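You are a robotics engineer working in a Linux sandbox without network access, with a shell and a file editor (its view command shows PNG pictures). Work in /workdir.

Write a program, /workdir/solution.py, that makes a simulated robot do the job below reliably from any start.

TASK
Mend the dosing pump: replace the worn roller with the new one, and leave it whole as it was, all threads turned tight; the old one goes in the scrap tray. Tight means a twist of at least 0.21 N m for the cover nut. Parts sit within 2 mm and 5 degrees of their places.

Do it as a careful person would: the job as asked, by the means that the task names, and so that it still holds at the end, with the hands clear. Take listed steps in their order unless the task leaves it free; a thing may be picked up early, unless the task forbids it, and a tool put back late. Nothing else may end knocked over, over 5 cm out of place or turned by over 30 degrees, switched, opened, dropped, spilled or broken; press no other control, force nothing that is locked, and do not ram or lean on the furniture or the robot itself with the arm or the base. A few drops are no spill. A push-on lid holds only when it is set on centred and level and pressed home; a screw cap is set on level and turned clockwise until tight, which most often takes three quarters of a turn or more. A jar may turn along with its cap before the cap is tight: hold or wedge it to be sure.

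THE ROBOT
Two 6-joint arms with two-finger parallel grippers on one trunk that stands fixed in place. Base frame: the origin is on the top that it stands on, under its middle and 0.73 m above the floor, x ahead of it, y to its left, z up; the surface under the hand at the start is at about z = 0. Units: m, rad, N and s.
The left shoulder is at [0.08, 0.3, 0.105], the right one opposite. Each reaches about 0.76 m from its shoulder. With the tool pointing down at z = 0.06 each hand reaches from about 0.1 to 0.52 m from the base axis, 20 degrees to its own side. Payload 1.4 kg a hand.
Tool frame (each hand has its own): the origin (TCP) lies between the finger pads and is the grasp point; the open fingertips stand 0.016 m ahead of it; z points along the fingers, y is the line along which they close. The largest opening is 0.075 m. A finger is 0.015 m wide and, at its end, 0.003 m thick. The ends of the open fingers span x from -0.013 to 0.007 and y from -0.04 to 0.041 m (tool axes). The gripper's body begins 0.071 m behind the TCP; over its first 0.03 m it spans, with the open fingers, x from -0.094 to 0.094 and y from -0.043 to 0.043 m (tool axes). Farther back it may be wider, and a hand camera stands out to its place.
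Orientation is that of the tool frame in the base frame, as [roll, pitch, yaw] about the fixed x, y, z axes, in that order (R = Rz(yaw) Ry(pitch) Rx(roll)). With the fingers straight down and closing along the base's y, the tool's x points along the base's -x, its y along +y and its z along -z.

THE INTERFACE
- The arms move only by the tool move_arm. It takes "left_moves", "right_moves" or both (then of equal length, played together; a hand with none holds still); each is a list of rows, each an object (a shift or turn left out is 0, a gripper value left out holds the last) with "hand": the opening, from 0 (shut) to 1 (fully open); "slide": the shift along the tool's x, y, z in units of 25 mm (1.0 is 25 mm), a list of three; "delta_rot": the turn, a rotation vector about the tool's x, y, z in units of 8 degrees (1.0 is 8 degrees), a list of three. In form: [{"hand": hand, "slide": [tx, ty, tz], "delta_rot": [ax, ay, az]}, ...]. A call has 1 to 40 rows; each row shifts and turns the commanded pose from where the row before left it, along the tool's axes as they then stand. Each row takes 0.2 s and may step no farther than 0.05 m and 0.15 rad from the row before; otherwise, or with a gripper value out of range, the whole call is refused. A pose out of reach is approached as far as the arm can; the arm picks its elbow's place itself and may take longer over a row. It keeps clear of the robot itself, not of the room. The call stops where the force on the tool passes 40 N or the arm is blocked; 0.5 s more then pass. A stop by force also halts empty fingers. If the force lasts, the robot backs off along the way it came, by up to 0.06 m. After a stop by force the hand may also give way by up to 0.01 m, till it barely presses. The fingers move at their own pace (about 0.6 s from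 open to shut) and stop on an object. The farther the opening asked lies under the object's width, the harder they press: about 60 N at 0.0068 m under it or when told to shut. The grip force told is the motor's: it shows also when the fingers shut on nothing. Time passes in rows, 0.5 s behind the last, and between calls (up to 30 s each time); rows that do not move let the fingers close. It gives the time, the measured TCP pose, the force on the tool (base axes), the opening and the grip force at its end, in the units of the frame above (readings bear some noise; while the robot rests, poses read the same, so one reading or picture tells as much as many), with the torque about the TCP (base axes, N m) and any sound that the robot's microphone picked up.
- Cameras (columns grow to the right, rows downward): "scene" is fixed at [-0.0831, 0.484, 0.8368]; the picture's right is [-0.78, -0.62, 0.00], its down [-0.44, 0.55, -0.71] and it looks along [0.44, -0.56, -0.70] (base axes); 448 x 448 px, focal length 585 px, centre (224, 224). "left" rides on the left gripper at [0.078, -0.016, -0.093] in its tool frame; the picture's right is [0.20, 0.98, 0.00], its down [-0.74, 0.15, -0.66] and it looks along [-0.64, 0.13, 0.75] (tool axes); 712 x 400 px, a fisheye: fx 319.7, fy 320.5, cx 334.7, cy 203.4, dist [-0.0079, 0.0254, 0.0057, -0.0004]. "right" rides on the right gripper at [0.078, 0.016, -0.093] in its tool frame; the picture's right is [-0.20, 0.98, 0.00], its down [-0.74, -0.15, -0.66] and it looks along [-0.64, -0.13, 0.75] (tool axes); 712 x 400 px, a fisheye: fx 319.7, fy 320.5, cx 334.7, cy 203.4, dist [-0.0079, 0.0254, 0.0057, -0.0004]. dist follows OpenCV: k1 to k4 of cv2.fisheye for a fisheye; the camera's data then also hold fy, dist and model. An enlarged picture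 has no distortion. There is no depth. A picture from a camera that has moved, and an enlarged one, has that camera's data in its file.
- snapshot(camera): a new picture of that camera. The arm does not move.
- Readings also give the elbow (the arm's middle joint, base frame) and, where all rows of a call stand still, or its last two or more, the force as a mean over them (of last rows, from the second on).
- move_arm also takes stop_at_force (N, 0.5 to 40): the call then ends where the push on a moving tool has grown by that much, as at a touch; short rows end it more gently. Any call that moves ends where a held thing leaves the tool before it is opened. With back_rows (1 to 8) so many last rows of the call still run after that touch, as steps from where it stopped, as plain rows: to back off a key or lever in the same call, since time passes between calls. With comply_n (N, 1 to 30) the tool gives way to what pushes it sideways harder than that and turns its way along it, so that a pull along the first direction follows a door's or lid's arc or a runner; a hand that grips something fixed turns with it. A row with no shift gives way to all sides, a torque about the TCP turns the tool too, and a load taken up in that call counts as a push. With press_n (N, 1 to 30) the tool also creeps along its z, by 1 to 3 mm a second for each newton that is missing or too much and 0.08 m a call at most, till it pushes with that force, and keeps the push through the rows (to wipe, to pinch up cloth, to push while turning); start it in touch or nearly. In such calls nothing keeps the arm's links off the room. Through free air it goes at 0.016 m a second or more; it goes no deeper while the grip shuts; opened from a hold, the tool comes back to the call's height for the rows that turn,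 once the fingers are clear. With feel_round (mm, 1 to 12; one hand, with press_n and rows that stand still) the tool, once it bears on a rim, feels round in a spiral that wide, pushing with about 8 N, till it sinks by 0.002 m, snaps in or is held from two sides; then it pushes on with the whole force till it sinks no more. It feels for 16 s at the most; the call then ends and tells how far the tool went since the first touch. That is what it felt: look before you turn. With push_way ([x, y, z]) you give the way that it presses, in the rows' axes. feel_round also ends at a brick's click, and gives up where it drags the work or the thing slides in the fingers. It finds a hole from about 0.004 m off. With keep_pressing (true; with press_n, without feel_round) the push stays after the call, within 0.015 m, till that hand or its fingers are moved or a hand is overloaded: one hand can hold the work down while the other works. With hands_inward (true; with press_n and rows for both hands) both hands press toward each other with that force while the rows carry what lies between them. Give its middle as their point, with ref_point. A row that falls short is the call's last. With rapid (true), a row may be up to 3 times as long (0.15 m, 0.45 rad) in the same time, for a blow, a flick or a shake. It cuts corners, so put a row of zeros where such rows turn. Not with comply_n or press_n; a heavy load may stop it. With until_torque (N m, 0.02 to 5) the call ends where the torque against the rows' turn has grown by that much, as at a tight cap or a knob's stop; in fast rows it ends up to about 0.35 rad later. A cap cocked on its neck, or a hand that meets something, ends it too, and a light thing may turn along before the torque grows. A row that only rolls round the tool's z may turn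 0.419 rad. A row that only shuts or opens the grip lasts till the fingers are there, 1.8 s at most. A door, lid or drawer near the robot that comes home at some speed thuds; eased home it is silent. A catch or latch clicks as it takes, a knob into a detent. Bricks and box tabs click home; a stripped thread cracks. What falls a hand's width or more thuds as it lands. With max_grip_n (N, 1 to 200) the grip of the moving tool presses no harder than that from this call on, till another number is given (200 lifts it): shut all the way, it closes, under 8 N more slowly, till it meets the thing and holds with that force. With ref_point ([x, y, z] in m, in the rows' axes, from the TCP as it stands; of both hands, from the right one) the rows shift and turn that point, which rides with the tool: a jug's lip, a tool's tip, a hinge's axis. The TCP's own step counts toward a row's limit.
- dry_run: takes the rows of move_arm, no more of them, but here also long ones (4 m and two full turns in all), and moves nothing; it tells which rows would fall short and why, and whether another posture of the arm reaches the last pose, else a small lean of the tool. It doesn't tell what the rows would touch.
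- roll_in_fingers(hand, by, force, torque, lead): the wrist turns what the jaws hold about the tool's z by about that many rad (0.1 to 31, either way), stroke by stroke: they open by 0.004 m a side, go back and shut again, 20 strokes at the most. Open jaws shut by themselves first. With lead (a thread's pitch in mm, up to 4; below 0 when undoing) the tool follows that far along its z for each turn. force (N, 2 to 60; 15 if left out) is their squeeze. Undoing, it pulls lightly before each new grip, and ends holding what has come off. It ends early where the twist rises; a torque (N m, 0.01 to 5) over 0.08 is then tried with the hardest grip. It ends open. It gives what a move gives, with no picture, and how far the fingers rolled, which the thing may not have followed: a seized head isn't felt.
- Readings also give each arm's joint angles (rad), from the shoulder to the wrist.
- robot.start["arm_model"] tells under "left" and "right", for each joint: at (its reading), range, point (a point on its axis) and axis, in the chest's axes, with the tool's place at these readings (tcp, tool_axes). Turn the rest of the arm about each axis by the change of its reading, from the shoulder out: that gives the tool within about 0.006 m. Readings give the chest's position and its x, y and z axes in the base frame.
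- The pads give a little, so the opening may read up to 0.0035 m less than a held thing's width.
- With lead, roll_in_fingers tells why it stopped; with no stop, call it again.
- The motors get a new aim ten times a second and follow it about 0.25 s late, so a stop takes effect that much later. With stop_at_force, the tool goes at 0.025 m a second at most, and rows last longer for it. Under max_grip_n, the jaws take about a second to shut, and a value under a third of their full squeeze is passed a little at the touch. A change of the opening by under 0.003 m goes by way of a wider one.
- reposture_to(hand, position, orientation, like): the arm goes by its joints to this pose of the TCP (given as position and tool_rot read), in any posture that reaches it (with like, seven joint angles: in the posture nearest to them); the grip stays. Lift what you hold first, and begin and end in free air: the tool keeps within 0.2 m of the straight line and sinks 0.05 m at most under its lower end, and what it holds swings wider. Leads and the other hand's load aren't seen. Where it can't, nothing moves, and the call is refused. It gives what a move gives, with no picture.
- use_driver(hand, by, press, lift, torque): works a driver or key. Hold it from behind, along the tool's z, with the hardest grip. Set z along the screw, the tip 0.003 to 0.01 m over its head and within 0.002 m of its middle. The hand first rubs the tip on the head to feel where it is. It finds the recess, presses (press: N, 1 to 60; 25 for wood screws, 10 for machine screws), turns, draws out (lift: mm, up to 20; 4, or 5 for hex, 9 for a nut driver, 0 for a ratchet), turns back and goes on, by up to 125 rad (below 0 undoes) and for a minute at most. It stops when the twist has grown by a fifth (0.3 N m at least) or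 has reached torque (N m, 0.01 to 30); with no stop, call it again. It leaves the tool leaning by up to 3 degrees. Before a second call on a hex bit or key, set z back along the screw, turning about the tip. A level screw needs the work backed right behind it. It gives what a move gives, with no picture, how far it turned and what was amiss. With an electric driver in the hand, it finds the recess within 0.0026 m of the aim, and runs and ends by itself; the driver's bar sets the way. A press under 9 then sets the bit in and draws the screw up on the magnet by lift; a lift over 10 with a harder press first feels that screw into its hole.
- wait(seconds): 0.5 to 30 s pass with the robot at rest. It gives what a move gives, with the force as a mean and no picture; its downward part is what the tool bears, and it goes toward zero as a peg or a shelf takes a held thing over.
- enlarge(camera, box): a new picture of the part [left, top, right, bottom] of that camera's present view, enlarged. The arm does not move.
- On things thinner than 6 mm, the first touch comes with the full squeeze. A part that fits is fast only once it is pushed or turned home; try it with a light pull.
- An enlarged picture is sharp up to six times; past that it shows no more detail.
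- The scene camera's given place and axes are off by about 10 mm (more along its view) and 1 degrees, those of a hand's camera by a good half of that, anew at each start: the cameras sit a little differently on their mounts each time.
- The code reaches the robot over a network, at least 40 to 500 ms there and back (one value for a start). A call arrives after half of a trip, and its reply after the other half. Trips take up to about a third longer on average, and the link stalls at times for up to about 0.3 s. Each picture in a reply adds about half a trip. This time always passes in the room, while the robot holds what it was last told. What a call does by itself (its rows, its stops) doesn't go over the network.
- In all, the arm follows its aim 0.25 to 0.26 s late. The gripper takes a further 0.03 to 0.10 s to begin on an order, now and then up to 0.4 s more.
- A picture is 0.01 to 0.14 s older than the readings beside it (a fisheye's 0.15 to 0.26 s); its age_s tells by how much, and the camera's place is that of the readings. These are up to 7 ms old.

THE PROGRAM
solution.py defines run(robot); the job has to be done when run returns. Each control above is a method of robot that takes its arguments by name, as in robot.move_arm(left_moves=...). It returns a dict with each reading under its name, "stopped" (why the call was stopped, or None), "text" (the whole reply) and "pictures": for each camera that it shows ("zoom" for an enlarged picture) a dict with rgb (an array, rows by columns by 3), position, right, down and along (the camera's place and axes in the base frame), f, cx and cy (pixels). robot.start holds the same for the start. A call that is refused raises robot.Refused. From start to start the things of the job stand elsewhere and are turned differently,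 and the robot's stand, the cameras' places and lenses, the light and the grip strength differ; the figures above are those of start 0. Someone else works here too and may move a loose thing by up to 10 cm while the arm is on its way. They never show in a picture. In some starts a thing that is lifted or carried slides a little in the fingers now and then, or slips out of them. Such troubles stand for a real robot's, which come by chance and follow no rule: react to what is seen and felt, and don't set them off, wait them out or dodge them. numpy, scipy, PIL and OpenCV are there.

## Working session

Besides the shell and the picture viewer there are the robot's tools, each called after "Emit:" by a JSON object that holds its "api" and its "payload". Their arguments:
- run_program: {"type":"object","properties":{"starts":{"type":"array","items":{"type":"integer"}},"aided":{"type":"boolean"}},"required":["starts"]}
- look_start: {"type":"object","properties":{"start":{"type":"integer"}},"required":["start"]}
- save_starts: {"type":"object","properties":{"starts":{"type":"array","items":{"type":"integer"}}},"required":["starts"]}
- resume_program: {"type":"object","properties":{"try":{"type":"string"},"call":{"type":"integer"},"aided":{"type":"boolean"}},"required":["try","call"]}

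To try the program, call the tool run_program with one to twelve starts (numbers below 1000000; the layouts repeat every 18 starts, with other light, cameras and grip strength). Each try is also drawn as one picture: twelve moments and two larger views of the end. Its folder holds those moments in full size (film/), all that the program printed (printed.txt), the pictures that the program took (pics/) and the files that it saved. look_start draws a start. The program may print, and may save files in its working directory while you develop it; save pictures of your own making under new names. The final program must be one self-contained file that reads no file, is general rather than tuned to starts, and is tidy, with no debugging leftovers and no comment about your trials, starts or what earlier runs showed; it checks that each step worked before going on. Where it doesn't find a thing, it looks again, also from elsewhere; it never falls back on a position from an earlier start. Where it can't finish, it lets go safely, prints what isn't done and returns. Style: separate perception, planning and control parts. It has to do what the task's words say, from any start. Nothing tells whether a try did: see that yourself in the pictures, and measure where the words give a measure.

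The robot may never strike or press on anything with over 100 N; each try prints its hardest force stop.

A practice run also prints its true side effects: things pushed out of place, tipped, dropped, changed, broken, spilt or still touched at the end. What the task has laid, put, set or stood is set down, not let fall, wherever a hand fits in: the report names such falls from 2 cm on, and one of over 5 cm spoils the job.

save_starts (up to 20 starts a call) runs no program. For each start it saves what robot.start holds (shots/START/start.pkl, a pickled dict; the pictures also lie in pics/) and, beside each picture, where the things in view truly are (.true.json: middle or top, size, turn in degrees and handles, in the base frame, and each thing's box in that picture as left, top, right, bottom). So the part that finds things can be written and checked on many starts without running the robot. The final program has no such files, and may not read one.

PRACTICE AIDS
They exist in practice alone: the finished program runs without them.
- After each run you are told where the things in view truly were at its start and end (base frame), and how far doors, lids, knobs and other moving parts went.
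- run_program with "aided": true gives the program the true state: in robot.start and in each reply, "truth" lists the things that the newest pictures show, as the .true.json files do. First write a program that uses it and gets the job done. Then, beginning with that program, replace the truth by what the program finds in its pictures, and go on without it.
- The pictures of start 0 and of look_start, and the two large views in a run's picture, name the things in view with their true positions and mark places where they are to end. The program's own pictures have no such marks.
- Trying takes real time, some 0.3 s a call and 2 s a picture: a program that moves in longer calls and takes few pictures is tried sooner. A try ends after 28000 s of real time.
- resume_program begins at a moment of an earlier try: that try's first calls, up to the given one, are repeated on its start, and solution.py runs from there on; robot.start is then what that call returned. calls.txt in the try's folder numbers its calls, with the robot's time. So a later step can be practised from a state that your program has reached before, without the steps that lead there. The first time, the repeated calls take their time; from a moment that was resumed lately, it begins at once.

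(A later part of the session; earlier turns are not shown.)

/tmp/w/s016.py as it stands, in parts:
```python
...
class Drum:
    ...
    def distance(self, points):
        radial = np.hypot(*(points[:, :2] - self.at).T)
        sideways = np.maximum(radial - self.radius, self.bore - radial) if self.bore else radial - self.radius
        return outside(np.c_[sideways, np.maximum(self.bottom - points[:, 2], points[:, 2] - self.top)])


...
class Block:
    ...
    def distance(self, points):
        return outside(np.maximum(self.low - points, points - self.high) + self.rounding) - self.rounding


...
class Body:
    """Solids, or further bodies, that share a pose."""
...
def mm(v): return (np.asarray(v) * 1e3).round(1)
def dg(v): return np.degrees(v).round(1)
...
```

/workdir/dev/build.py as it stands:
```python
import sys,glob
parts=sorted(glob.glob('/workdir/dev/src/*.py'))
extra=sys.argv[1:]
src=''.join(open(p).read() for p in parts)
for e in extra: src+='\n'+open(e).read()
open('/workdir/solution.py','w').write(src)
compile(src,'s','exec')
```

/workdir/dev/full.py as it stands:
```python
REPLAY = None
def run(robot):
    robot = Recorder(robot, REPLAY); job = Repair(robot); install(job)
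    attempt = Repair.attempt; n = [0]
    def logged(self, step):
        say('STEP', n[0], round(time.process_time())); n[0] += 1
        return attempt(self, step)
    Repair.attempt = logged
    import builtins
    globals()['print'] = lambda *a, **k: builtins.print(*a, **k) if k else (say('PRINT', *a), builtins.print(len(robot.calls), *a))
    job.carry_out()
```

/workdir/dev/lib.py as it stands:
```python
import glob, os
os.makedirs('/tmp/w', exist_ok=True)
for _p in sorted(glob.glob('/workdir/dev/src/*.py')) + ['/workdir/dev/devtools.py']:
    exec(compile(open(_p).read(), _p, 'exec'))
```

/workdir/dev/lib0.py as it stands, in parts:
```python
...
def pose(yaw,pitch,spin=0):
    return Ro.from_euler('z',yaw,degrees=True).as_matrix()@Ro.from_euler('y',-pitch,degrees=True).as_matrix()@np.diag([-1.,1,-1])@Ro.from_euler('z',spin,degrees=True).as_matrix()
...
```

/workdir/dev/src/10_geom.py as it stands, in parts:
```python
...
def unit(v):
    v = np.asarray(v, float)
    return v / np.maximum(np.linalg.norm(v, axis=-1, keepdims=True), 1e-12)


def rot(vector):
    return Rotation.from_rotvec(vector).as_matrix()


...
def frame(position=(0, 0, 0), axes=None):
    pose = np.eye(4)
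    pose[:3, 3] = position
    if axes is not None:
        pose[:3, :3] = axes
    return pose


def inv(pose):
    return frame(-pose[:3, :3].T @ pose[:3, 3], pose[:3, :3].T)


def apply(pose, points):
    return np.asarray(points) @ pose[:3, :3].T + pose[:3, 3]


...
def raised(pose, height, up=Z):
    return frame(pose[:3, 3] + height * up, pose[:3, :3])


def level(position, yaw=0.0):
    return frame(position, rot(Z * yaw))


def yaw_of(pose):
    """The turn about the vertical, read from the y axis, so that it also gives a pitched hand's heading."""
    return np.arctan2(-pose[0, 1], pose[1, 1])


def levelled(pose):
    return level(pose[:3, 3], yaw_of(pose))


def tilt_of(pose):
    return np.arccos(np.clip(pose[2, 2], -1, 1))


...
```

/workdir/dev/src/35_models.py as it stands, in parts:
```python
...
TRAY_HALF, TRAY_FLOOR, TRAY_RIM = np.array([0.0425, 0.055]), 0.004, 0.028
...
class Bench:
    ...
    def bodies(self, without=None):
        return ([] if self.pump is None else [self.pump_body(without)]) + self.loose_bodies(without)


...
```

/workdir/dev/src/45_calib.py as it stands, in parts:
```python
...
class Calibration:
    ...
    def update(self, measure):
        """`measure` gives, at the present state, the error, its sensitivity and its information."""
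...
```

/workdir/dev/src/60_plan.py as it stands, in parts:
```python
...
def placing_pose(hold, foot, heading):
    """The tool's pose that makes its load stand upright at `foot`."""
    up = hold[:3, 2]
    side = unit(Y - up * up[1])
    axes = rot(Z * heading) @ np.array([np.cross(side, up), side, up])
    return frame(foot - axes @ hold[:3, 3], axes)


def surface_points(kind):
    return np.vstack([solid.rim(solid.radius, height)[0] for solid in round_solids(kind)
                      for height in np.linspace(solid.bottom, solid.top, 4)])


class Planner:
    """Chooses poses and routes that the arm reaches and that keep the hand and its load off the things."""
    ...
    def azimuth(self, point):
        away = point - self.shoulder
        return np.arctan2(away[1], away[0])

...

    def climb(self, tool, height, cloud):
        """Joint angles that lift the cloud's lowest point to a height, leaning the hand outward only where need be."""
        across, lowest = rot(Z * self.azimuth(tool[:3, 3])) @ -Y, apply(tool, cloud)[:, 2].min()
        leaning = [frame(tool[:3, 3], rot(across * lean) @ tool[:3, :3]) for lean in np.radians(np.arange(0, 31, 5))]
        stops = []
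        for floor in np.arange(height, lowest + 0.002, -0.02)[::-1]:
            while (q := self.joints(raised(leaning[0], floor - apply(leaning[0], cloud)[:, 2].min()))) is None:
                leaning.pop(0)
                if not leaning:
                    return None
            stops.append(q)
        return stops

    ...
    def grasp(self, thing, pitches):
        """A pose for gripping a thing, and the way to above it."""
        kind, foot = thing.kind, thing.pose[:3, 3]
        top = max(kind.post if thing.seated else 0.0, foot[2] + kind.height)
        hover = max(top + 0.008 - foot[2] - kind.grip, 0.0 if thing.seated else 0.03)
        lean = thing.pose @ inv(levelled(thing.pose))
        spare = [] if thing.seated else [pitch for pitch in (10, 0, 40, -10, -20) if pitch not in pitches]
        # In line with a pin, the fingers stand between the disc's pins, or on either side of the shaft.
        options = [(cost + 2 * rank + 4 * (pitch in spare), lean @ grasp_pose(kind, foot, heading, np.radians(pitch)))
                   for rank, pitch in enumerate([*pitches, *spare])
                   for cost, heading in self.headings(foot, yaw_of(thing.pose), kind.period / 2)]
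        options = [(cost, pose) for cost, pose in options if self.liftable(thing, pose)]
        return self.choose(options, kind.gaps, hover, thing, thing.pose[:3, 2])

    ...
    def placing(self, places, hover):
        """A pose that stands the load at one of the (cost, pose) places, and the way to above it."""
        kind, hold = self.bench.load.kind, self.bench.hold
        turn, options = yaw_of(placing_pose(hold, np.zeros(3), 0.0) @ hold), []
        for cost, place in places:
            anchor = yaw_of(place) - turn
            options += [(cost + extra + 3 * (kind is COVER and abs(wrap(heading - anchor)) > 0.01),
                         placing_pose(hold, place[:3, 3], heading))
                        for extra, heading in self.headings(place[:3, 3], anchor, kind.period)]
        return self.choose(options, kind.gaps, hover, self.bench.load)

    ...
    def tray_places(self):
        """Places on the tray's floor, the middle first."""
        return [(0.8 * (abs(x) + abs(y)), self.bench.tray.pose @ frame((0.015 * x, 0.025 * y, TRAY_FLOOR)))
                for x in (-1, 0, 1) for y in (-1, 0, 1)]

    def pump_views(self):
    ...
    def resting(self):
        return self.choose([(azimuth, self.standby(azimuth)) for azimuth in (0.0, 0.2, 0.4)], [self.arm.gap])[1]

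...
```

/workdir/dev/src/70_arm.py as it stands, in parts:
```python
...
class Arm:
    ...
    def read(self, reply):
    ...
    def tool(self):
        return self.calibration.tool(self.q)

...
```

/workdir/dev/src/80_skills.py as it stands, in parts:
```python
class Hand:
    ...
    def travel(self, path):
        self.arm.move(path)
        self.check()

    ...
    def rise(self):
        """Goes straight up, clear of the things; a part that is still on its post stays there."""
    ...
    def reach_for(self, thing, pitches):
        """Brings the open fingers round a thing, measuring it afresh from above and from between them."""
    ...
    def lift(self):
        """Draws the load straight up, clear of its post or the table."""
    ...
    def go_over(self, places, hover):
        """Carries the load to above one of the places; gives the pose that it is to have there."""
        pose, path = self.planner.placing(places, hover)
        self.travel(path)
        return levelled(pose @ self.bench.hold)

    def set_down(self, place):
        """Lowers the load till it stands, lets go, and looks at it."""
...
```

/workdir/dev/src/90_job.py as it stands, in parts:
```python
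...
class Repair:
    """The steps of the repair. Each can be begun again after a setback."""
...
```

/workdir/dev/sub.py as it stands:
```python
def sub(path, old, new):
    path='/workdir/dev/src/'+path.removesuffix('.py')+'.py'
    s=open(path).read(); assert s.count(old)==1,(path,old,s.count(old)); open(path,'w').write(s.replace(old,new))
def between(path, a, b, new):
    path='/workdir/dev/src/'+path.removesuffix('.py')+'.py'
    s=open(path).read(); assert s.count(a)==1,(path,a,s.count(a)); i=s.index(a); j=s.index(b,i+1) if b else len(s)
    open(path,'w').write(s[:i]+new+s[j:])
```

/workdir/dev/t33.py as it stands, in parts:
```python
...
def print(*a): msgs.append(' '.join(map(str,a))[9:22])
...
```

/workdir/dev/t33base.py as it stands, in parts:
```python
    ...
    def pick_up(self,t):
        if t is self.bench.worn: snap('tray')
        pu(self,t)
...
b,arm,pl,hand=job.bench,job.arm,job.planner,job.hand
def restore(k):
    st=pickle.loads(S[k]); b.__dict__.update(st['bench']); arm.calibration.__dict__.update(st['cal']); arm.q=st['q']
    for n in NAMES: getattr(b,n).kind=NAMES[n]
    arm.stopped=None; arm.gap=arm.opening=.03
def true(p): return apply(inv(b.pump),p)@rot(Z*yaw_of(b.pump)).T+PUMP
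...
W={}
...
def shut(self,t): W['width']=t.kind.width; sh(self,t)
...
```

```bash
cd /workdir/dev; ls /tmp/w/t33.done; for s in 56 57 58 59 60 61; do cat /tmp/w/t33_025_start$s.txt; done | cut -c1-200; cat > t35.py <<'EOF'
exec(open('/workdir/dev/t33base.py').read())
restore('tray'); W.update(leaf=1,side=0,mast=1,ex=1,ey=1)
hand.pick_up(b.worn); print('hold pitch',dg(np.pi-tilt_of(arm.tool)),'tray',true(b.tray.pose[:3,3]),'shoulder',pl.shoulder, 'r',np.linalg.norm(b.tray.pose[:3,3]-pl.shoulder))
home=b.tray.pose.copy(); way=unit(home[:3,3]-pl.shoulder)
for d in (0,.02,.04,.06,.08,.1):
    b.tray.pose=frame(way*d)@home; s='%.2f'%d
    for hover in (.07,.05,.035):
        try: pose,path=pl.placing(pl.tray_places(),hover); s+=' | %.3f ok %s'%(hover,mm(apply(inv(b.tray.pose),(pose@b.hold)[:3,3])[:2]))
        except Setback as e: s+=' | %.3f %s'%(hover,e)
    print(s)
EOF
for s in 51 54 55; do python3 t35.py 025_start$s 1 2>&1 | tail -7; done
```

```text
/tmp/w/t33.done
RES 025_start56 tray [0.276 0.083] fail 0 retry 0 of 12 leaf 49.1 cpu 4.6
RES 025_start56 roller [ 0.341 -0.246] fail 0 retry 0 of 12 leaf 30.4 cpu 2.3
RES    025_start56 disc [ 0.483 -0.233] ok {'leaf': -2, 'side': -346, 'mast': 153, 'ex': 31, 'ey': -320} []
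RES 025_start56 disc [ 0.385 -0.214] fail 0 retry 0 of 12 leaf -2.0 cpu 1.0
RES 025_start56 cover [0.144 0.029] fail 0 retry 0 of 12 leaf 91.5 cpu 2.3
RES 025_start56 nut [ 0.134 -0.065] fail 0 retry 0 of 12 leaf 109.9 cpu 2.9
RES 025_start57 tray [0.139 0.041] fail 0 retry 0 of 12 leaf 160.4 cpu 4.9
RES 025_start57 roller [ 0.381 -0.   ] fail 0 retry 0 of 12 leaf 6.2 cpu 2.2
RES 025_start57 disc [ 0.403 -0.253] fail 0 retry 0 of 12 leaf 18.7 cpu 1.0
RES 025_start57 cover [ 0.193 -0.072] fail 0 retry 7 of 12 leaf 103.0 cpu 4.1
RES 025_start57 nut [ 0.331 -0.263] fail 0 retry 0 of 12 leaf 12.8 cpu 2.3
RES 025_start58 tray [0.16  0.099] fail 0 retry 0 of 12 leaf 66.2 cpu 5.7
RES 025_start58 roller [0.254 0.012] fail 0 retry 0 of 12 leaf 18.0 cpu 2.3
RES 025_start58 disc [ 0.382 -0.237] fail 0 retry 0 of 12 leaf 15.8 cpu 1.0
RES 025_start58 cover [ 0.145 -0.032] fail 0 retry 7 of 12 leaf 92.3 cpu 4.3
RES 025_start58 nut [ 0.312 -0.267] fail 0 retry 0 of 12 leaf 36.1 cpu 2.3
RES 025_start59 tray [0.319 0.162] fail 0 retry 0 of 12 leaf 39.8 cpu 4.4
RES 025_start59 roller [0.253 0.048] fail 0 retry 0 of 12 leaf 48.7 cpu 2.2
RES 025_start59 disc [0.173 0.042] fail 0 retry 0 of 12 leaf 78.1 cpu 0.9
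RES 025_start59 cover [ 0.304 -0.247] fail 0 retry 5 of 12 leaf 25.4 cpu 3.8
RES 025_start59 nut [ 0.187 -0.039] fail 0 retry 0 of 12 leaf 89.7 cpu 2.3
RES 025_start60 tray [0.196 0.076] fail 0 retry 0 of 12 leaf 142.8 cpu 4.8
RES    025_start60 roller [0.446 0.009] ok {'leaf': -2, 'side': -245, 'mast': 118, 'ex': 97, 'ey': -282} []
RES 025_start60 roller [ 0.384 -0.04 ] fail 0 retry 0 of 12 leaf -1.8 cpu 2.2
RES 025_start60 disc [ 0.282 -0.022] fail 0 retry 0 of 12 leaf 52.6 cpu 0.8
RES 025_start60 cover [ 0.33  -0.311] fail 0 retry 3 of 12 leaf 51.8 cpu 3.3
RES 025_start60 nut [ 0.218 -0.062] fail 0 retry 0 of 12 leaf 101.7 cpu 2.2
RES 025_start61 tray [0.259 0.109] fail 0 retry 0 of 12 leaf 70.6 cpu 4.7
RES 025_start61 roller [ 0.235 -0.008] fail 0 retry 0 of 12 leaf 97.7 cpu 2.3
RES    025_start61 disc [0.053 0.1  ] FAIL {'leaf': 162, 'side': -195, 'mast': 23, 'ex': 80, 'ey': -283} ['there is no c', 'there is no c', 'there is no c', 'there is no c', 'there is no c', 'there is
RES 025_start61 disc [0.129 0.042] fail 1 retry 3 of 12 leaf 137.1 cpu 3.4
RES 025_start61 cover [ 0.31 -0.29] fail 0 retry 8 of 12 leaf 16.7 cpu 4.4
RES 025_start61 nut [ 0.138 -0.05 ] fail 0 retry 0 of 12 leaf 146.4 cpu 3.9
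hold pitch 20.0 tray [0.3568 0.1454 0.    ] shoulder [ 0.0869 -0.283   0.    ] r 0.5297178443319278
0.00 | 0.070 ok [ -0. -25.] | 0.050 ok [ -0. -25.] | 0.035 ok [ -0. -25.]
0.02 | 0.070 there is no clear way for the hand | 0.050 ok [-15. -25.] | 0.035 ok [  0. -25.]
0.04 | 0.070 there is no clear way for the hand | 0.050 there is no clear way for the hand | 0.035 there is no clear way for the hand
0.06 | 0.070 the place is out of reach | 0.050 the place is out of reach | 0.035 the place is out of reach
0.08 | 0.070 the place is out of reach | 0.050 the place is out of reach | 0.035 the place is out of reach
0.10 | 0.070 the place is out of reach | 0.050 the place is out of reach | 0.035 the place is out of reach
hold pitch 20.0 tray [0.3536 0.1078 0.    ] shoulder [ 0.0612 -0.3185  0.    ] r 0.512375967536359
0.00 | 0.070 ok [-15.  25.] | 0.050 ok [-15.  25.] | 0.035 ok [-15.  25.]
0.02 | 0.070 ok [ 0. 25.] | 0.050 ok [ 0. 25.] | 0.035 ok [ 0. 25.]
0.04 | 0.070 there is no clear way for the hand | 0.050 ok [-15.  25.] | 0.035 ok [-15.  25.]
0.06 | 0.070 there is no clear way for the hand | 0.050 there is no clear way for the hand | 0.035 there is no clear way for the hand
0.08 | 0.070 the place is out of reach | 0.050 the place is out of reach | 0.035 the place is out of reach
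0.10 | 0.070 the place is out of reach | 0.050 the place is out of reach | 0.035 the place is out of reach
hold pitch 20.0 tray [0.3701 0.1038 0.    ] shoulder [ 0.0447 -0.3229  0.    ] r 0.5211611373508964
0.00 | 0.070 ok [ 0. 25.] | 0.050 ok [ 0. 25.] | 0.035 ok [ 0. 25.]
0.02 | 0.070 ok [-15.  25.] | 0.050 ok [ 0. 25.] | 0.035 ok [ 0. 25.]
0.04 | 0.070 there is no clear way for the hand | 0.050 there is no clear way for the hand | 0.035 ok [-15.  25.]
0.06 | 0.070 the place is out of reach | 0.050 the place is out of reach | 0.035 the place is out of reach
0.08 | 0.070 the place is out of reach | 0.050 the place is out of reach | 0.035 the place is out of reach
0.10 | 0.070 the place is out of reach | 0.050 the place is out of reach | 0.035 the place is out of reach
```

```bash
cd /workdir/dev; cat > /tmp/e.py <<'EOF'
from sub import *
sub('60_plan','''    def climb(self, tool, height, cloud):
        """Joint angles that lift the cloud's lowest point to a height, leaning the hand outward only where need be."""
        across, lowest = rot(Z * self.azimuth(tool[:3, 3])) @ -Y, apply(tool, cloud)[:, 2].min()
        leaning = [frame(tool[:3, 3], rot(across * lean) @ tool[:3, :3]) for lean in np.radians(np.arange(0, 31, 5))]
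        stops = []
''','''    def leaning(self, pose, degrees):
        """The pose tipped about its origin, so that the fingers point farther out and reach farther and higher."""
        across = rot(Z * self.azimuth(pose[:3, 3])) @ -Y
        return frame(pose[:3, 3], rot(across * np.radians(degrees)) @ pose[:3, :3])

    def climb(self, tool, height, cloud):
        """Joint angles that lift the cloud's lowest point to a height, leaning the hand outward only where need be."""
        leaning = [self.leaning(tool, degrees) for degrees in range(0, 31, 5)]
        stops, lowest = [], apply(tool, cloud)[:, 2].min()
''')
sub('60_plan','''        lean = thing.pose @ inv(levelled(thing.pose))
        spare =''','''        lean = lean_of(thing.pose)
        spare =''')
sub('60_plan','''            anchor = yaw_of(place) - turn
''','''            anchor, lean = yaw_of(place) - turn, lean_of(place)
''')
sub('60_plan','''                         placing_pose(hold, place[:3, 3], heading))''','''                         lean @ placing_pose(hold, place[:3, 3], heading))''')
sub('60_plan','''        """Places on the tray's floor, the middle first."""
        return [(0.8 * (abs(x) + abs(y)), self.bench.tray.pose @ frame((0.015 * x, 0.025 * y, TRAY_FLOOR)))
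                for x in (-1, 0, 1) for y in (-1, 0, 1)]
''','''        """Places on the tray's floor, the middle first. A roller that is set down leaning rights itself."""
        places = [(0.8 * (abs(x) + abs(y)), self.bench.tray.pose @ frame((0.015 * x, 0.025 * y, TRAY_FLOOR)))
                  for x in (-1, 0, 1) for y in (-1, 0, 1)]
        return places + [(cost + 5, self.leaning(raised(place, 0.002), 15)) for cost, place in places]
''')
sub('10_geom','''def tilt_of(pose):''','''def lean_of(pose):
    """The motion that tips the levelled pose into this one."""
    return pose @ inv(levelled(pose))


def tilt_of(pose):''')
sub('80_skills','return levelled(pose @ self.bench.hold)','return pose @ self.bench.hold')
EOF
PYTHONPATH=. python3 /tmp/e.py; sed -i "s/s+=' | %.3f ok %s'%(hover,mm(apply(inv(b.tray.pose),(pose@b.hold)\[:3,3\])\[:2\]))/s+=' | %.3f ok %s %s'%(hover,mm(apply(inv(b.tray.pose),(pose@b.hold)[:3,3])[:2]),dg(tilt_of(pose@b.hold)))/" t35.py
for s in 51 54 55; do python3 t35.py 025_start$s 1 2>&1 | tail -7; done
```

```text
hold pitch 20.0 tray [0.3568 0.1454 0.    ] shoulder [ 0.0869 -0.283   0.    ] r 0.5297178443319278
0.00 | 0.070 ok [  0. -25.] 0.0 | 0.050 ok [  0. -25.] 0.0 | 0.035 ok [  0. -25.] 0.0
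0.02 | 0.070 ok [0. 0.] 15.0 | 0.050 ok [-15. -25.] 0.0 | 0.035 ok [  0. -25.] 0.0
0.04 | 0.070 ok [ 0. -0.] 15.0 | 0.050 ok [ 0. -0.] 15.0 | 0.035 ok [ 0. -0.] 15.0
0.06 | 0.070 ok [0. 0.] 15.0 | 0.050 ok [0. 0.] 15.0 | 0.035 ok [0. 0.] 15.0
0.08 | 0.070 ok [  0. -25.] 15.0 | 0.050 ok [-15.  -0.] 15.0 | 0.035 ok [ 0. -0.] 15.0
0.10 | 0.070 there is no clear way for the hand | 0.050 ok [-15. -25.] 15.0 | 0.035 ok [-15. -25.] 15.0
hold pitch 20.0 tray [0.3536 0.1078 0.    ] shoulder [ 0.0612 -0.3185  0.    ] r 0.512375967536359
0.00 | 0.070 ok [-15.  25.] 0.0 | 0.050 ok [-15.  25.] 0.0 | 0.035 ok [-15.  25.] 0.0
0.02 | 0.070 ok [-0. 25.] 0.0 | 0.050 ok [-0. 25.] 0.0 | 0.035 ok [-0. 25.] 0.0
0.04 | 0.070 ok [ 0. -0.] 15.0 | 0.050 ok [-15.  25.] 0.0 | 0.035 ok [-15.  25.] 0.0
0.06 | 0.070 ok [ 0. 25.] 15.0 | 0.050 ok [ 0. 25.] 15.0 | 0.035 ok [ 0. 25.] 15.0
0.08 | 0.070 ok [-0.  0.] 15.0 | 0.050 ok [-0.  0.] 15.0 | 0.035 ok [-0.  0.] 15.0
0.10 | 0.070 ok [-15.  25.] 15.0 | 0.050 ok [-15.   0.] 15.0 | 0.035 ok [ 0. -0.] 15.0
hold pitch 20.0 tray [0.3701 0.1038 0.    ] shoulder [ 0.0447 -0.3229  0.    ] r 0.5211611373508964
0.00 | 0.070 ok [ 0. 25.] 0.0 | 0.050 ok [ 0. 25.] 0.0 | 0.035 ok [ 0. 25.] 0.0
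0.02 | 0.070 ok [-0. 25.] 15.0 | 0.050 ok [ 0. 25.] 0.0 | 0.035 ok [ 0. 25.] 0.0
0.04 | 0.070 ok [ 0. 25.] 15.0 | 0.050 ok [ 0. 25.] 15.0 | 0.035 ok [-15.  25.] 0.0
0.06 | 0.070 ok [ 0. 25.] 15.0 | 0.050 ok [ 0. 25.] 15.0 | 0.035 ok [ 0. 25.] 15.0
0.08 | 0.070 ok [ 0. 25.] 15.0 | 0.050 ok [-0.  0.] 15.0 | 0.035 ok [-0.  0.] 15.0
0.10 | 0.070 ok [-15.  25.] 15.0 | 0.050 ok [ 0. 25.] 15.0 | 0.035 ok [ 0. 25.] 15.0
```

```bash
cd /workdir/dev; cat > inj_near.py <<'EOF'
_po=Repair.put_on; _moved=set()
def put_on(self,t):
    b,hand,pl=self.bench,self.hand,self.planner
    if t.kind.name not in _moved and t in (b.cover,b.disc) and t.pose is not None:
        _moved.add(t.kind.name)
        old=t.pose.copy(); p=old[:3,3]; way=unit(pl.shoulder-p)
        for d in (.095,.08,.065):
            target=p+way*d
            if Body(b.bodies(t)).distance(apply(frame(target),surface_points(t.kind))).min()>.015 and np.linalg.norm(target-pl.shoulder)>.155:
                try:
                    hand.reach_for(t,[0]); hand.shut(t); hand.lift()
                    hand.set_down(hand.go_over([(0,level(target,yaw_of(t.pose)))],0.03)); hand.rise()
                    hand.travel(pl.resting()); t.pose=old; print('moved',t.kind.name,mm(target),'r',mm(np.linalg.norm(target-pl.shoulder)))
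                except Setback as e: print('injection failed',e)
                break
    _po(self,t)
Repair.put_on=put_on
_tp=Planner.tray_places
Planner.tray_places=lambda self: _tp(self)[9:]
EOF
python3 build.py devtools.py trace.py inj_near.py full.py
```

```text
(no output)
```

Emit:
{"api": "run_program", "payload": {"starts": [51,52,57,58,59,61], "aided": true}}

```text
start 51: the program ran to its end; ended at 906 s after 550 calls; force stops 0; side effects: none; picture: runs/030_start51/film.png
truly, at the start (base frame, m): roller middle [0.194, -0.103, 0.012], turned -25.0 degrees; roller middle [0.345, -0.077, 0.061], turned -90.0 degrees; rotor disc middle [0.335, -0.06, 0.082], turned -90.0 degrees; pump cover middle [0.335, -0.06, 0.077], turned -90.0 degrees; cover nut middle [0.335, -0.06, 0.117], turned -90.0 degrees; worn roller middle [0.315, -0.06, 0.061], turned -90.0 degrees; scrap top [0.356, 0.143, 0.004], turned 24.0 degrees; assay plate middle [0.355, 0.265, 0.009], turned -90.0 degrees; waste cup middle [0.465, 0.27, 0.028], turned -90.0 degrees; dye vial middle [0.468, 0.34, 0.031], turned -90.0 degrees; plate cover middle [0.365, 0.352, 0.011], turned -90.0 degrees; swing arm middle [0.405, 0.45, 0.12], turned to 0.0 degrees (shut 0.0, open 90.0); plate gripper middle [0.235, 0.335, 0.062], turned 90.0 degrees; scrap tray middle [0.356, 0.143, 0.014], turned 24.0 degrees; pump leaflet middle [0.565, -0.007, 0.133], turned -94.0 degrees; deck leaflet middle [0.594, 0.582, 0.133], turned -90.0 degrees
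truly, at the end (base frame, m): roller middle [0.315, -0.06, 0.061], turned -84.0 degrees; roller middle [0.345, -0.077, 0.061], turned -90.0 degrees; rotor disc middle [0.335, -0.06, 0.082], turned -90.0 degrees; pump cover middle [0.335, -0.06, 0.077], turned -124.0 degrees; cover nut middle [0.335, -0.06, 0.117], turned 134.0 degrees; scrap top [0.356, 0.143, 0.004], turned 24.0 degrees; assay plate middle [0.355, 0.265, 0.009], turned -90.0 degrees; waste cup middle [0.465, 0.27, 0.028], turned -90.0 degrees; dye vial middle [0.468, 0.34, 0.031], turned -90.0 degrees; plate cover middle [0.365, 0.352, 0.011], turned -90.0 degrees; swing arm middle [0.405, 0.45, 0.12], turned to 0.0 degrees (shut 0.0, open 90.0); plate gripper middle [0.235, 0.335, 0.062], turned 90.0 degrees; scrap tray middle [0.356, 0.143, 0.014], turned 24.0 degrees; pump leaflet middle [0.565, -0.007, 0.133], turned -94.0 degrees; deck leaflet middle [0.594, 0.582, 0.133], turned -90.0 degrees
truly, parts that move: swing arm turns from 0 (shut) to 90 (open) degrees: 0 at the start, 0 to 0 on the way, 0 at the end
256 moved cover [ 258.1 -248.3    0.2] r 174.4
259 Setback: the cover is not where it was.
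276 Setback: there is no clear way for the hand.
548 The cover nut is down and held a twist of 0.46 N m.
550 The pump is mended.

start 52: the program ran to its end; ended at 570 s after 320 calls; force stops 0; side effects: rp cover is still touched; picture: runs/030_start52/film.png
truly, at the start (base frame, m): roller middle [0.215, 0.082, 0.012], turned -96.0 degrees; roller middle [0.345, -0.077, 0.061], turned -90.0 degrees; rotor disc middle [0.335, -0.06, 0.082], turned -90.0 degrees; pump cover middle [0.335, -0.06, 0.077], turned -90.0 degrees; cover nut middle [0.335, -0.06, 0.117], turned -90.0 degrees; worn roller middle [0.315, -0.06, 0.061], turned -90.0 degrees; scrap top [0.326, 0.104, 0.004], turned -55.0 degrees; assay plate middle [0.355, 0.265, 0.009], turned -90.0 degrees; waste cup middle [0.465, 0.27, 0.028], turned -90.0 degrees; dye vial middle [0.468, 0.34, 0.031], turned -90.0 degrees; plate cover middle [0.365, 0.352, 0.011], turned -90.0 degrees; swing arm middle [0.405, 0.45, 0.12], turned to 0.0 degrees (shut 0.0, open 90.0); plate gripper middle [0.235, 0.335, 0.062], turned 90.0 degrees; scrap tray middle [0.326, 0.104, 0.014], turned -55.0 degrees; pump leaflet middle [0.579, -0.04, 0.133], turned -82.0 degrees; deck leaflet middle [0.594, 0.582, 0.133], turned -90.0 degrees
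truly, at the end (base frame, m): roller middle [0.315, -0.06, 0.061], turned -157.0 degrees; rotor disc middle [0.335, -0.06, 0.082], turned -90.0 degrees; pump cover middle [0.238, -0.262, 0.056], turned -124.0 degrees; cover nut middle [0.192, -0.02, 0.008], turned -85.0 degrees; worn roller middle [0.312, 0.095, 0.016], turned -56.0 degrees; scrap top [0.326, 0.104, 0.004], turned -55.0 degrees; assay plate middle [0.355, 0.265, 0.009], turned -90.0 degrees; waste cup middle [0.465, 0.27, 0.028], turned -90.0 degrees; dye vial middle [0.468, 0.34, 0.031], turned -90.0 degrees; plate cover middle [0.365, 0.352, 0.011], turned -90.0 degrees; swing arm middle [0.405, 0.45, 0.12], turned to 0.0 degrees (shut 0.0, open 90.0); plate gripper middle [0.235, 0.335, 0.062], turned 90.0 degrees; scrap tray middle [0.326, 0.104, 0.014], turned -55.0 degrees; deck leaflet middle [0.594, 0.582, 0.133], turned -90.0 degrees; pump leaflet middle [0.579, -0.04, 0.133], turned -82.0 degrees
truly, parts that move: swing arm turns from 0 (shut) to 90 (open) degrees: 0 at the start, 0 to 0 on the way, 0 at the end
231 moved rotor disc [ 153.8 -156.7    1.2] r 180.0
234 Setback: the rotor disc is not where it was.
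247 Setback: there is no clear way for the hand.
303 moved cover [ 235.3 -268.4   -1. ] r 189.1
306 Setback: the cover is not where it was.
320 Setback: there is no clear way for the hand.
320 Setback: there is no clear way for the hand.
320 Setback: there is no clear way for the hand.
320 Setback: there is no clear way for the hand.
320 Setback: there is no clear way for the hand.
320 Setback: there is no clear way for the hand.
320 Setback: there is no clear way for the hand.
320 Setback: there is no clear way for the hand.
320 Setback: there is no clear way for the hand.
320 Setback: there is no clear way for the hand.
320 Setback: there is no clear way for the hand.
320 Not done: put back the cover; put back and tighten the cover nut; take the hand clear.

start 57: the program ran to its end; ended at 899 s after 542 calls; force stops 0; side effects: none; picture: runs/030_start57/film.png
truly, at the start (base frame, m): roller middle [0.38, 0.0, 0.012], turned -35.0 degrees; roller middle [0.345, -0.127, 0.061], turned -90.0 degrees; roller middle [0.345, -0.093, 0.061], turned -90.0 degrees; rotor disc middle [0.335, -0.11, 0.082], turned -90.0 degrees; pump cover middle [0.335, -0.11, 0.077], turned -90.0 degrees; cover nut middle [0.335, -0.11, 0.117], turned -90.0 degrees; worn roller middle [0.315, -0.11, 0.061], turned -90.0 degrees; scrap top [0.138, 0.035, 0.004], turned -71.0 degrees; assay plate middle [0.355, 0.215, 0.009], turned -90.0 degrees; waste cup middle [0.465, 0.22, 0.028], turned -90.0 degrees; plate cover middle [0.365, 0.302, 0.011], turned -90.0 degrees; dye vial middle [0.468, 0.29, 0.031], turned -90.0 degrees; plate gripper middle [0.235, 0.285, 0.062], turned 90.0 degrees; swing arm middle [0.405, 0.4, 0.12], turned to 0.0 degrees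 (shut 0.0, open 90.0); pump leaflet middle [0.576, -0.09, 0.133], turned -96.0 degrees; scrap tray middle [0.138, 0.035, 0.014], turned -71.0 degrees
truly, at the end (base frame, m): roller middle [0.315, -0.11, 0.061], turned -67.0 degrees; roller middle [0.345, -0.127, 0.061], turned -90.0 degrees; roller middle [0.345, -0.093, 0.061], turned -90.0 degrees; rotor disc middle [0.335, -0.11, 0.082], turned -90.0 degrees; pump cover middle [0.335, -0.111, 0.077], turned -118.0 degrees; cover nut middle [0.335, -0.11, 0.117], turned 147.0 degrees; worn roller middle [0.146, 0.056, 0.016], turned -11.0 degrees; scrap top [0.139, 0.042, 0.004], turned -71.0 degrees; assay plate middle [0.355, 0.215, 0.009], turned -90.0 degrees; waste cup middle [0.465, 0.22, 0.028], turned -90.0 degrees; plate cover middle [0.365, 0.302, 0.011], turned -90.0 degrees; dye vial middle [0.468, 0.29, 0.031], turned -90.0 degrees; plate gripper middle [0.235, 0.285, 0.062], turned 90.0 degrees; swing arm middle [0.405, 0.4, 0.12], turned to 0.0 degrees (shut 0.0, open 90.0); scrap tray middle [0.139, 0.042, 0.014], turned -71.0 degrees; pump leaflet middle [0.576, -0.09, 0.133], turned -96.0 degrees
truly, parts that move: swing arm turns from 0 (shut) to 90 (open) degrees: 0 at the start, 0 to 0 on the way, 0 at the end
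252 moved cover [ 247.5 -271.1    0. ] r 166.3
255 Setback: the cover is not where it was.
268 Setback: there is no clear way for the hand.
540 The cover nut is down and held a twist of 0.46 N m.
542 The pump is mended.

start 58: the program ran to its end; ended at 655 s after 370 calls; force stops 0; side effects: none; picture: runs/030_start58/film.png
truly, at the start (base frame, m): roller middle [0.252, 0.011, 0.012], turned 112.0 degrees; roller middle [0.295, -0.127, 0.061], turned -90.0 degrees; roller middle [0.295, -0.093, 0.061], turned -90.0 degrees; rotor disc middle [0.285, -0.11, 0.082], turned -90.0 degrees; pump cover middle [0.285, -0.11, 0.077], turned -90.0 degrees; cover nut middle [0.285, -0.11, 0.117], turned -90.0 degrees; worn roller middle [0.265, -0.11, 0.061], turned -90.0 degrees; scrap top [0.156, 0.094, 0.004], turned 108.0 degrees; dye vial middle [0.418, 0.29, 0.031], turned -90.0 degrees; swing arm middle [0.355, 0.4, 0.12], turned to 0.0 degrees (shut 0.0, open 90.0); waste cup middle [0.415, 0.22, 0.028], turned -90.0 degrees; plate cover middle [0.315, 0.302, 0.011], turned -90.0 degrees; assay plate middle [0.305, 0.215, 0.009], turned -90.0 degrees; plate gripper middle [0.185, 0.285, 0.062], turned 90.0 degrees; pump leaflet middle [0.508, -0.073, 0.133], turned -79.0 degrees; deck leaflet middle [0.544, 0.532, 0.133], turned -90.0 degrees
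truly, at the end (base frame, m): roller middle [0.265, -0.11, 0.061], turned 51.0 degrees; roller middle [0.295, -0.127, 0.061], turned -90.0 degrees; roller middle [0.295, -0.093, 0.061], turned -90.0 degrees; rotor disc middle [0.285, -0.11, 0.082], turned -90.0 degrees; pump cover middle [0.113, -0.139, 0.032], turned -63.0 degrees; cover nut middle [0.319, -0.266, 0.008], turned 167.0 degrees; worn roller middle [0.15, 0.129, 0.016], turned -40.0 degrees; scrap top [0.158, 0.103, 0.004], turned 108.0 degrees; dye vial middle [0.418, 0.29, 0.031], turned -90.0 degrees; swing arm middle [0.355, 0.4, 0.12], turned to 0.0 degrees (shut 0.0, open 90.0); waste cup middle [0.415, 0.22, 0.028], turned -90.0 degrees; plate cover middle [0.315, 0.302, 0.011], turned -90.0 degrees; assay plate middle [0.305, 0.215, 0.009], turned -90.0 degrees; plate gripper middle [0.185, 0.285, 0.062], turned 90.0 degrees; deck leaflet middle [0.544, 0.532, 0.133], turned -90.0 degrees; pump leaflet middle [0.508, -0.073, 0.133], turned -79.0 degrees
truly, parts that move: swing arm turns from 0 (shut) to 90 (open) degrees: 0 at the start, 0 to 0 on the way, 0 at the end
240 moved cover [ 108.4 -125.2    2.1] r 169.1
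243 Setback: the cover is not where it was.
268 Setback: the cover was not found.
293 Setback: the cover was not found.
318 Setback: the cover was not found.
343 Setback: the cover was not found.
368 Setback: the cover was not found.
370 Not done: put back the cover; put back and tighten the cover nut.

start 59: the program ran to its end; ended at 983 s after 527 calls; force stops 0; side effects: none; picture: runs/030_start59/film.png
truly, at the start (base frame, m): roller middle [0.251, 0.046, 0.012], turned 88.0 degrees; roller middle [0.345, -0.077, 0.061], turned -90.0 degrees; roller middle [0.345, -0.043, 0.061], turned -90.0 degrees; rotor disc middle [0.335, -0.06, 0.082], turned -90.0 degrees; pump cover middle [0.335, -0.06, 0.077], turned -90.0 degrees; cover nut middle [0.335, -0.06, 0.117], turned -90.0 degrees; worn roller middle [0.315, -0.06, 0.061], turned -90.0 degrees; scrap top [0.311, 0.159, 0.004], turned -80.0 degrees; assay plate middle [0.355, 0.265, 0.009], turned -90.0 degrees; waste cup middle [0.465, 0.27, 0.028], turned -90.0 degrees; dye vial middle [0.468, 0.34, 0.031], turned -90.0 degrees; plate cover middle [0.365, 0.352, 0.011], turned -90.0 degrees; swing arm middle [0.405, 0.45, 0.12], turned to 0.0 degrees (shut 0.0, open 90.0); plate gripper middle [0.235, 0.335, 0.062], turned 90.0 degrees; scrap tray middle [0.311, 0.159, 0.014], turned -80.0 degrees; pump leaflet middle [0.511, -0.113, 0.133], turned -93.0 degrees
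truly, at the end (base frame, m): roller middle [0.315, -0.06, 0.061], turned 24.0 degrees; roller middle [0.345, -0.077, 0.061], turned -90.0 degrees; roller middle [0.345, -0.043, 0.061], turned -90.0 degrees; rotor disc middle [0.335, -0.06, 0.082], turned -89.0 degrees; pump cover middle [0.335, -0.061, 0.077], turned -126.0 degrees; cover nut middle [0.335, -0.06, 0.117], turned -165.0 degrees; worn roller middle [0.337, 0.174, 0.016], turned -29.0 degrees; scrap top [0.311, 0.159, 0.004], turned -80.0 degrees; assay plate middle [0.355, 0.265, 0.009], turned -90.0 degrees; waste cup middle [0.465, 0.27, 0.028], turned -90.0 degrees; dye vial middle [0.468, 0.34, 0.031], turned -90.0 degrees; plate cover middle [0.365, 0.352, 0.011], turned -90.0 degrees; swing arm middle [0.405, 0.45, 0.12], turned to 0.0 degrees (shut 0.0, open 90.0); plate gripper middle [0.235, 0.335, 0.062], turned 90.0 degrees; scrap tray middle [0.311, 0.159, 0.014], turned -80.0 degrees; pump leaflet middle [0.511, -0.113, 0.133], turned -93.0 degrees
truly, parts that move: swing arm turns from 0 (shut) to 90 (open) degrees: 0 at the start, 0 to 0 on the way, 0 at the end
260 moved cover [ 205.1 -264.6   -0.1] r 167.7
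263 Setback: the cover is not where it was.
276 Setback: there is no clear way for the hand.
525 The cover nut is down and held a twist of 0.49 N m.
527 The pump is mended.

start 61: the program ran to its end; ended at 854 s after 530 calls; force stops 0; side effects: none; picture: runs/030_start61/film.png
truly, at the start (base frame, m): roller middle [0.233, -0.009, 0.012], turned -62.0 degrees; roller middle [0.295, -0.127, 0.061], turned -90.0 degrees; rotor disc middle [0.285, -0.11, 0.082], turned -90.0 degrees; pump cover middle [0.285, -0.11, 0.077], turned -90.0 degrees; cover nut middle [0.285, -0.11, 0.117], turned -90.0 degrees; worn roller middle [0.265, -0.11, 0.061], turned -90.0 degrees; scrap top [0.254, 0.106, 0.004], turned 76.0 degrees; dye vial middle [0.418, 0.29, 0.031], turned -90.0 degrees; swing arm middle [0.355, 0.4, 0.12], turned to 0.0 degrees (shut 0.0, open 90.0); waste cup middle [0.415, 0.22, 0.028], turned -90.0 degrees; plate cover middle [0.315, 0.302, 0.011], turned -90.0 degrees; pump leaflet middle [0.52, -0.202, 0.133], turned -100.0 degrees; assay plate middle [0.305, 0.215, 0.009], turned -90.0 degrees; plate gripper middle [0.185, 0.285, 0.062], turned 90.0 degrees; scrap tray middle [0.254, 0.106, 0.014], turned 76.0 degrees; deck leaflet middle [0.544, 0.532, 0.133], turned -90.0 degrees
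truly, at the end (base frame, m): roller middle [0.265, -0.11, 0.061], turned -122.0 degrees; roller middle [0.295, -0.127, 0.061], turned -90.0 degrees; rotor disc middle [0.285, -0.11, 0.082], turned -89.0 degrees; pump cover middle [0.284, -0.11, 0.077], turned -134.0 degrees; cover nut middle [0.285, -0.11, 0.117], turned 154.0 degrees; worn roller middle [0.257, 0.115, 0.016], turned -17.0 degrees; scrap top [0.255, 0.109, 0.004], turned 76.0 degrees; dye vial middle [0.418, 0.29, 0.031], turned -90.0 degrees; swing arm middle [0.355, 0.4, 0.12], turned to 0.0 degrees (shut 0.0, open 90.0); waste cup middle [0.415, 0.22, 0.028], turned -90.0 degrees; plate cover middle [0.315, 0.302, 0.011], turned -90.0 degrees; assay plate middle [0.305, 0.215, 0.009], turned -90.0 degrees; plate gripper middle [0.185, 0.285, 0.062], turned 90.0 degrees; pump leaflet middle [0.52, -0.202, 0.133], turned -100.0 degrees; scrap tray middle [0.255, 0.109, 0.014], turned 76.0 degrees; deck leaflet middle [0.544, 0.532, 0.133], turned -90.0 degrees
truly, parts that move: swing arm turns from 0 (shut) to 90 (open) degrees: 0 at the start, 0 to 0 on the way, 0 at the end
245 moved cover [ 229.9 -281.1   -0.6] r 169.0
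248 Setback: the cover is not where it was.
265 Setback: there is no clear way for the hand.
528 The cover nut is down and held a twist of 0.54 N m.
530 The pump is mended.
```

```bash
cd /workdir/dev; cat L; ./L 030_start52 303 321 210 | head -50; echo; ./L 030_start58 240 270 210 | head -40
```

```text
#!/bin/bash
cut -c1-${4:-190} /workdir/runs/$1/log.txt | awk -v a=$2 -v b=$3 '$1>=a && $1<=b' | grep -v "^ *[0-9]* *> \|see_pump.*True\|stops so far"
 303 PRINT moved cover [ 235.3 -268.4   -1. ] r 189.1
 306  see_again cover False tone False score 0.02 n 5 moved [-7.3 -3.  -0.3] [ 0.  -0.2 -0. ] unknown true [ -96. -203.   32.] tilt 0
 306  ! the cover is not where it was
 306 PRINT Setback: the cover is not where it was.
 309  find_on_post cover False no fit unknown true [ -96. -203.   32.] tilt 0
 309  find cover score 0.80 n 117 moved [ 2.7 -2.6 -0.3] [-0.9  1.1  0. ] at [ -97.5 -205.    31.7] yaw 0.1 tilt 0.0 | err [-1.5 -2.  -0.3] true yaw -124.0 tilt 0
 312  see_again cover True tone 0.56 score 0.90 n 208 moved [-3.5 -0.   0. ] [-1.   0.7  0. ] at [-101.  -205.    31.8] yaw 0.1 tilt 0.0 | err [-5.  -2.  -0.2] true yaw -124.0 tilt 0
 313  settle miss [0.7 0.4 0. ] [-0.1  0.2 -0.1] head -75.0
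 315  see_again cover True tone 0.52 score 0.93 n 210 moved [1.3 1.  0.3] [-0.8  0.5  0. ] at [ -99.7 -204.    32.1] yaw 0.1 tilt 0.0 | err [-3.7 -1.   0.1] true yaw -124.0 tilt 0
 317  settle miss [-0.8 -0.5 -0.4] [-0.2  0.4 -0. ] head -74.9
 318 shut cover F [0.1, 0.0, -0.5] T [ 0.    0.04 -0.03] gap 26.8 pitch 25.0
 320  see_load True score 0.77 n 173 moved [-1.   0.2  0.4] [-0.9  0.5 -0. ] at [ -99.1 -202.4   55.7] yaw 0.3 tilt 0.7 | err [-4.1 -0.4  0.7] true yaw -124.0 tilt 1
 320    ! there is no clear way for the hand
 320   ! there is no clear way for the hand
 320  ! there is no clear way for the hand
 320 PRINT Setback: there is no clear way for the hand.
 320  ! there is no clear way for the hand
 320 PRINT Setback: there is no clear way for the hand.
 320  ! there is no clear way for the hand
 320 PRINT Setback: there is no clear way for the hand.
 320  ! there is no clear way for the hand
 320 PRINT Setback: there is no clear way for the hand.
 320  ! there is no clear way for the hand
 320 PRINT Setback: there is no clear way for the hand.
 320 STEP 9 75
 320  ! there is no clear way for the hand
 320 PRINT Setback: there is no clear way for the hand.
 320  ! there is no clear way for the hand
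 320 PRINT Setback: there is no clear way for the hand.
 320  ! there is no clear way for the hand
 320 PRINT Setback: there is no clear way for the hand.
 320  ! there is no clear way for the hand
 320 PRINT Setback: there is no clear way for the hand.
 320  ! there is no clear way for the hand
 320 PRINT Setback: there is no clear way for the hand.
 320  ! there is no clear way for the hand
 320 PRINT Setback: there is no clear way for the hand.
 320 PRINT Not done: put back the cover; put back and tighten the cover nut; take the hand clear.

 240 PRINT moved cover [ 108.4 -125.2    2.1] r 169.1
 243  see_again cover False tone False score 0.07 n 15 moved [ 0.   0.5 -0.2] [-0.  0.  0.] unknown true [-172.  -29.   32.] tilt 0
 243  ! the cover is not where it was
 243 PRINT Setback: the cover is not where it was.
 246  find_on_post cover False no fit unknown true [-172.  -29.   32.] tilt 0
 246  find cover score 0.30 n 57 moved [ 4.4  2.4 -0. ] [-0.2  0.2 -0. ] unknown true [-172.  -29.   32.] tilt 0
 249  find_on_post cover False no fit unknown true [-172.  -29.   32.] tilt 0
 249  find cover score 0.29 n 74 moved [-3.1  4.9 -0. ] [-0.3  0.2  0. ] unknown true [-172.  -29.   32.] tilt 0
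 252  find_on_post cover False no fit unknown true [-172.  -29.   32.] tilt 0
 252  find cover score 0.36 n 87 moved [-2.7  0.6 -0.2] [0.5 0.2 0. ] unknown true [-172.  -29.   32.] tilt 0
 255  find_on_post cover False no fit unknown true [-172.  -29.   32.] tilt 0
 255  find cover score 0.32 n 75 moved [-1.  -2.1 -0. ] [-0.2 -0.3 -0. ] unknown true [-172.  -29.   32.] tilt 0
 259  see_pump False score 1.00 n 16 moved [2.1 2.7 1.8] [ 0.4 -0.3 -0.1]
 259  find_on_post cover False no fit unknown true [-172.  -29.   32.] tilt 0
 259  find cover score 0.30 n 65 moved [-3.4 10.4  0.5] [0.4 0.3 0.1] unknown true [-172.  -29.   32.] tilt 0
 262  find_on_post cover False no fit unknown true [-172.  -29.   32.] tilt 0
 262  find cover score 0.43 n 67 moved [-2.4  1.2 -0.1] [-0.2  0.4  0. ] unknown true [-172.  -29.   32.] tilt 0
 265  find_on_post cover False no fit unknown true [-172.  -29.   32.] tilt 0
 265  find cover score 0.34 n 76 moved [ 6.8 15.2  0.2] [-0.1  0.1  0. ] unknown true [-172.  -29.   32.] tilt 0
 268  find_on_post cover False no fit unknown true [-172.  -29.   32.] tilt 0
 268  find cover score 0.27 n 67 moved [5.9 3.4 0.2] [0.5 0.1 0. ] unknown true [-172.  -29.   32.] tilt 0
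 268  ! the cover was not found
 268 PRINT Setback: the cover was not found.
```

```bash
cd /workdir/dev; for s in 57 58 59; do a=$(grep -a "STEP 5" /workdir/runs/030_start$s/log.txt | awk '{print $1}'); b=$(grep -a "STEP 6" /workdir/runs/030_start$s/log.txt | awk '{print $1}'); echo == $s; ./L 030_start$s $((a+10)) $b 230; done
```

```text
== 57
 153  see_load True score 0.86 n 59 moved [-0.3 -0.   0.3] [ 0.  -0.2  0. ] at [-20.7   0.2  97.8] yaw 60.1 tilt 0.3 | err [0.3 0.2 0.8] true yaw -90.0 tilt 0
 156 find scrap tray no fit at [-195.4  155.7   14. ] yaw 109.1 tilt 0.0 | err [ 1.6 10.7 -0. ] true yaw -71.0 tilt 0
 159  see_load True score 0.90 n 62 moved [ 0.  -0.1  0.1] [ 0.  -0.3 -0.1] at [-196.6  152.8   53.3] yaw 138.4 tilt 15.0 | err [-2.6  1.8  4.3] true yaw -11.0 tilt 14
 161  press z 6.0 depth 4.0 -> 3.8 off [1.7 6.5] F [-1.2, -0.4, 5.3] T [-0.18  0.02 -0.07] gap 14.7 at [-194.5  158.9   21.2] yaw 138.0 tilt 16.7 | err [-3.5  1.9  3.2] true yaw -11.0 tilt 16
 165  see_again worn roller True tone 0.25 score 0.94 n 95 moved [1.4 3.7 2.4] [ 0.4  0.4 -0. ] at [-191.7  168.    20.4] yaw 137.9 tilt 0.0 | err [-2.7  2.   4.4] true yaw -11.0 tilt 0
 167 find scrap tray no fit at [-195.6  163.7   14. ] yaw 109.1 tilt 0.0 | err [ 0.4 11.7 -0. ] true yaw -71.0 tilt 0
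 167 STEP 6 25
== 58
 145  see_load True score 0.92 n 65 moved [-0.3  0.   0.5] [-0.2  0.1 -0. ] at [-20.6   0.   98.9] yaw 60.1 tilt 0.2 | err [-0.6  0.   0.9] true yaw -90.0 tilt 0
 150 find scrap tray no fit at [-133.   214.9   14. ] yaw 108.9 tilt 0.0 | err [-4.  10.9 -0. ] true yaw 108.0 tilt 0
 156  see_load True score 0.94 n 67 moved [-0.2 -0.2  0.2] [-0.  -0.1 -0. ] at [-139.9  225.2   53.5] yaw 108.4 tilt 15.0 | err [0.1 4.2 6.5] true yaw -40.0 tilt 14
 158  press z 6.0 depth 4.0 -> 5.9 off [1.5 9.4] F [-1.7, -3.3, 4.5] T [-0.11 -0.04 -0.05] gap 15.0 at [-137.2  235.1   23.3] yaw 107.7 tilt 17.4 | err [-0.2  4.1  5.3] true yaw -40.0 tilt 17
 162  see_again worn roller True tone 0.24 score 0.93 n 100 moved [1.3 3.2 4.7] [ 0.9  0.3 -0. ] at [-134.8  243.    22.7] yaw 107.6 tilt 0.0 | err [0.2 4.  6.7] true yaw -40.0 tilt 0
 164 find scrap tray no fit at [-115.1  223.2   14. ] yaw 104.9 tilt 0.0 | err [11.9 10.2 -0. ] true yaw 108.0 tilt 0
 164 STEP 6 23
== 59
 171  see_load True score 0.91 n 64 moved [-0.1 -0.1  1.4] [0.1 0.  0. ] at [-19.8   1.   98.5] yaw 60.2 tilt 0.1 | err [-0.8  0.   0.5] true yaw -90.0 tilt 0
 174 find scrap tray no fit at [-23.8 225.4  14. ] yaw 101.9 tilt 0.0 | err [0.2 6.4 0. ] true yaw -80.0 tilt 0
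 177  see_load True score 0.84 n 59 moved [-0.1 -0.1  0. ] [ 0.  -0.1 -0. ] at [ -2.5 229.2  55.6] yaw 116.6 tilt 15.4 | err [-0.5  1.2  0.6] true yaw -32.0 tilt 15
 179  press z 6.0 depth 4.0 -> 0.7 off [-0.1  1.5] F [-0.2, 0.7, 2.7] T [-0.06  0.05  0.02] gap 14.8 at [ -1.2 229.3  18.2] yaw 116.2 tilt 15.6 | err [-1.2  1.3  0.2] true yaw -33.0 tilt 15
 183  see_again worn roller True tone 0.19 score 0.98 n 103 moved [ 0.9  3.9 -0.6] [0.3 0.1 0. ] at [  1.3 236.   17.4] yaw 116.2 tilt 0.0 | err [-0.7  2.   1.4] true yaw -29.0 tilt 0
 185 find scrap tray no fit at [-19.8 225.5  14. ] yaw 101.9 tilt 0.0 | err [4.2 6.5 0. ] true yaw -80.0 tilt 0
 185 STEP 6 25
```

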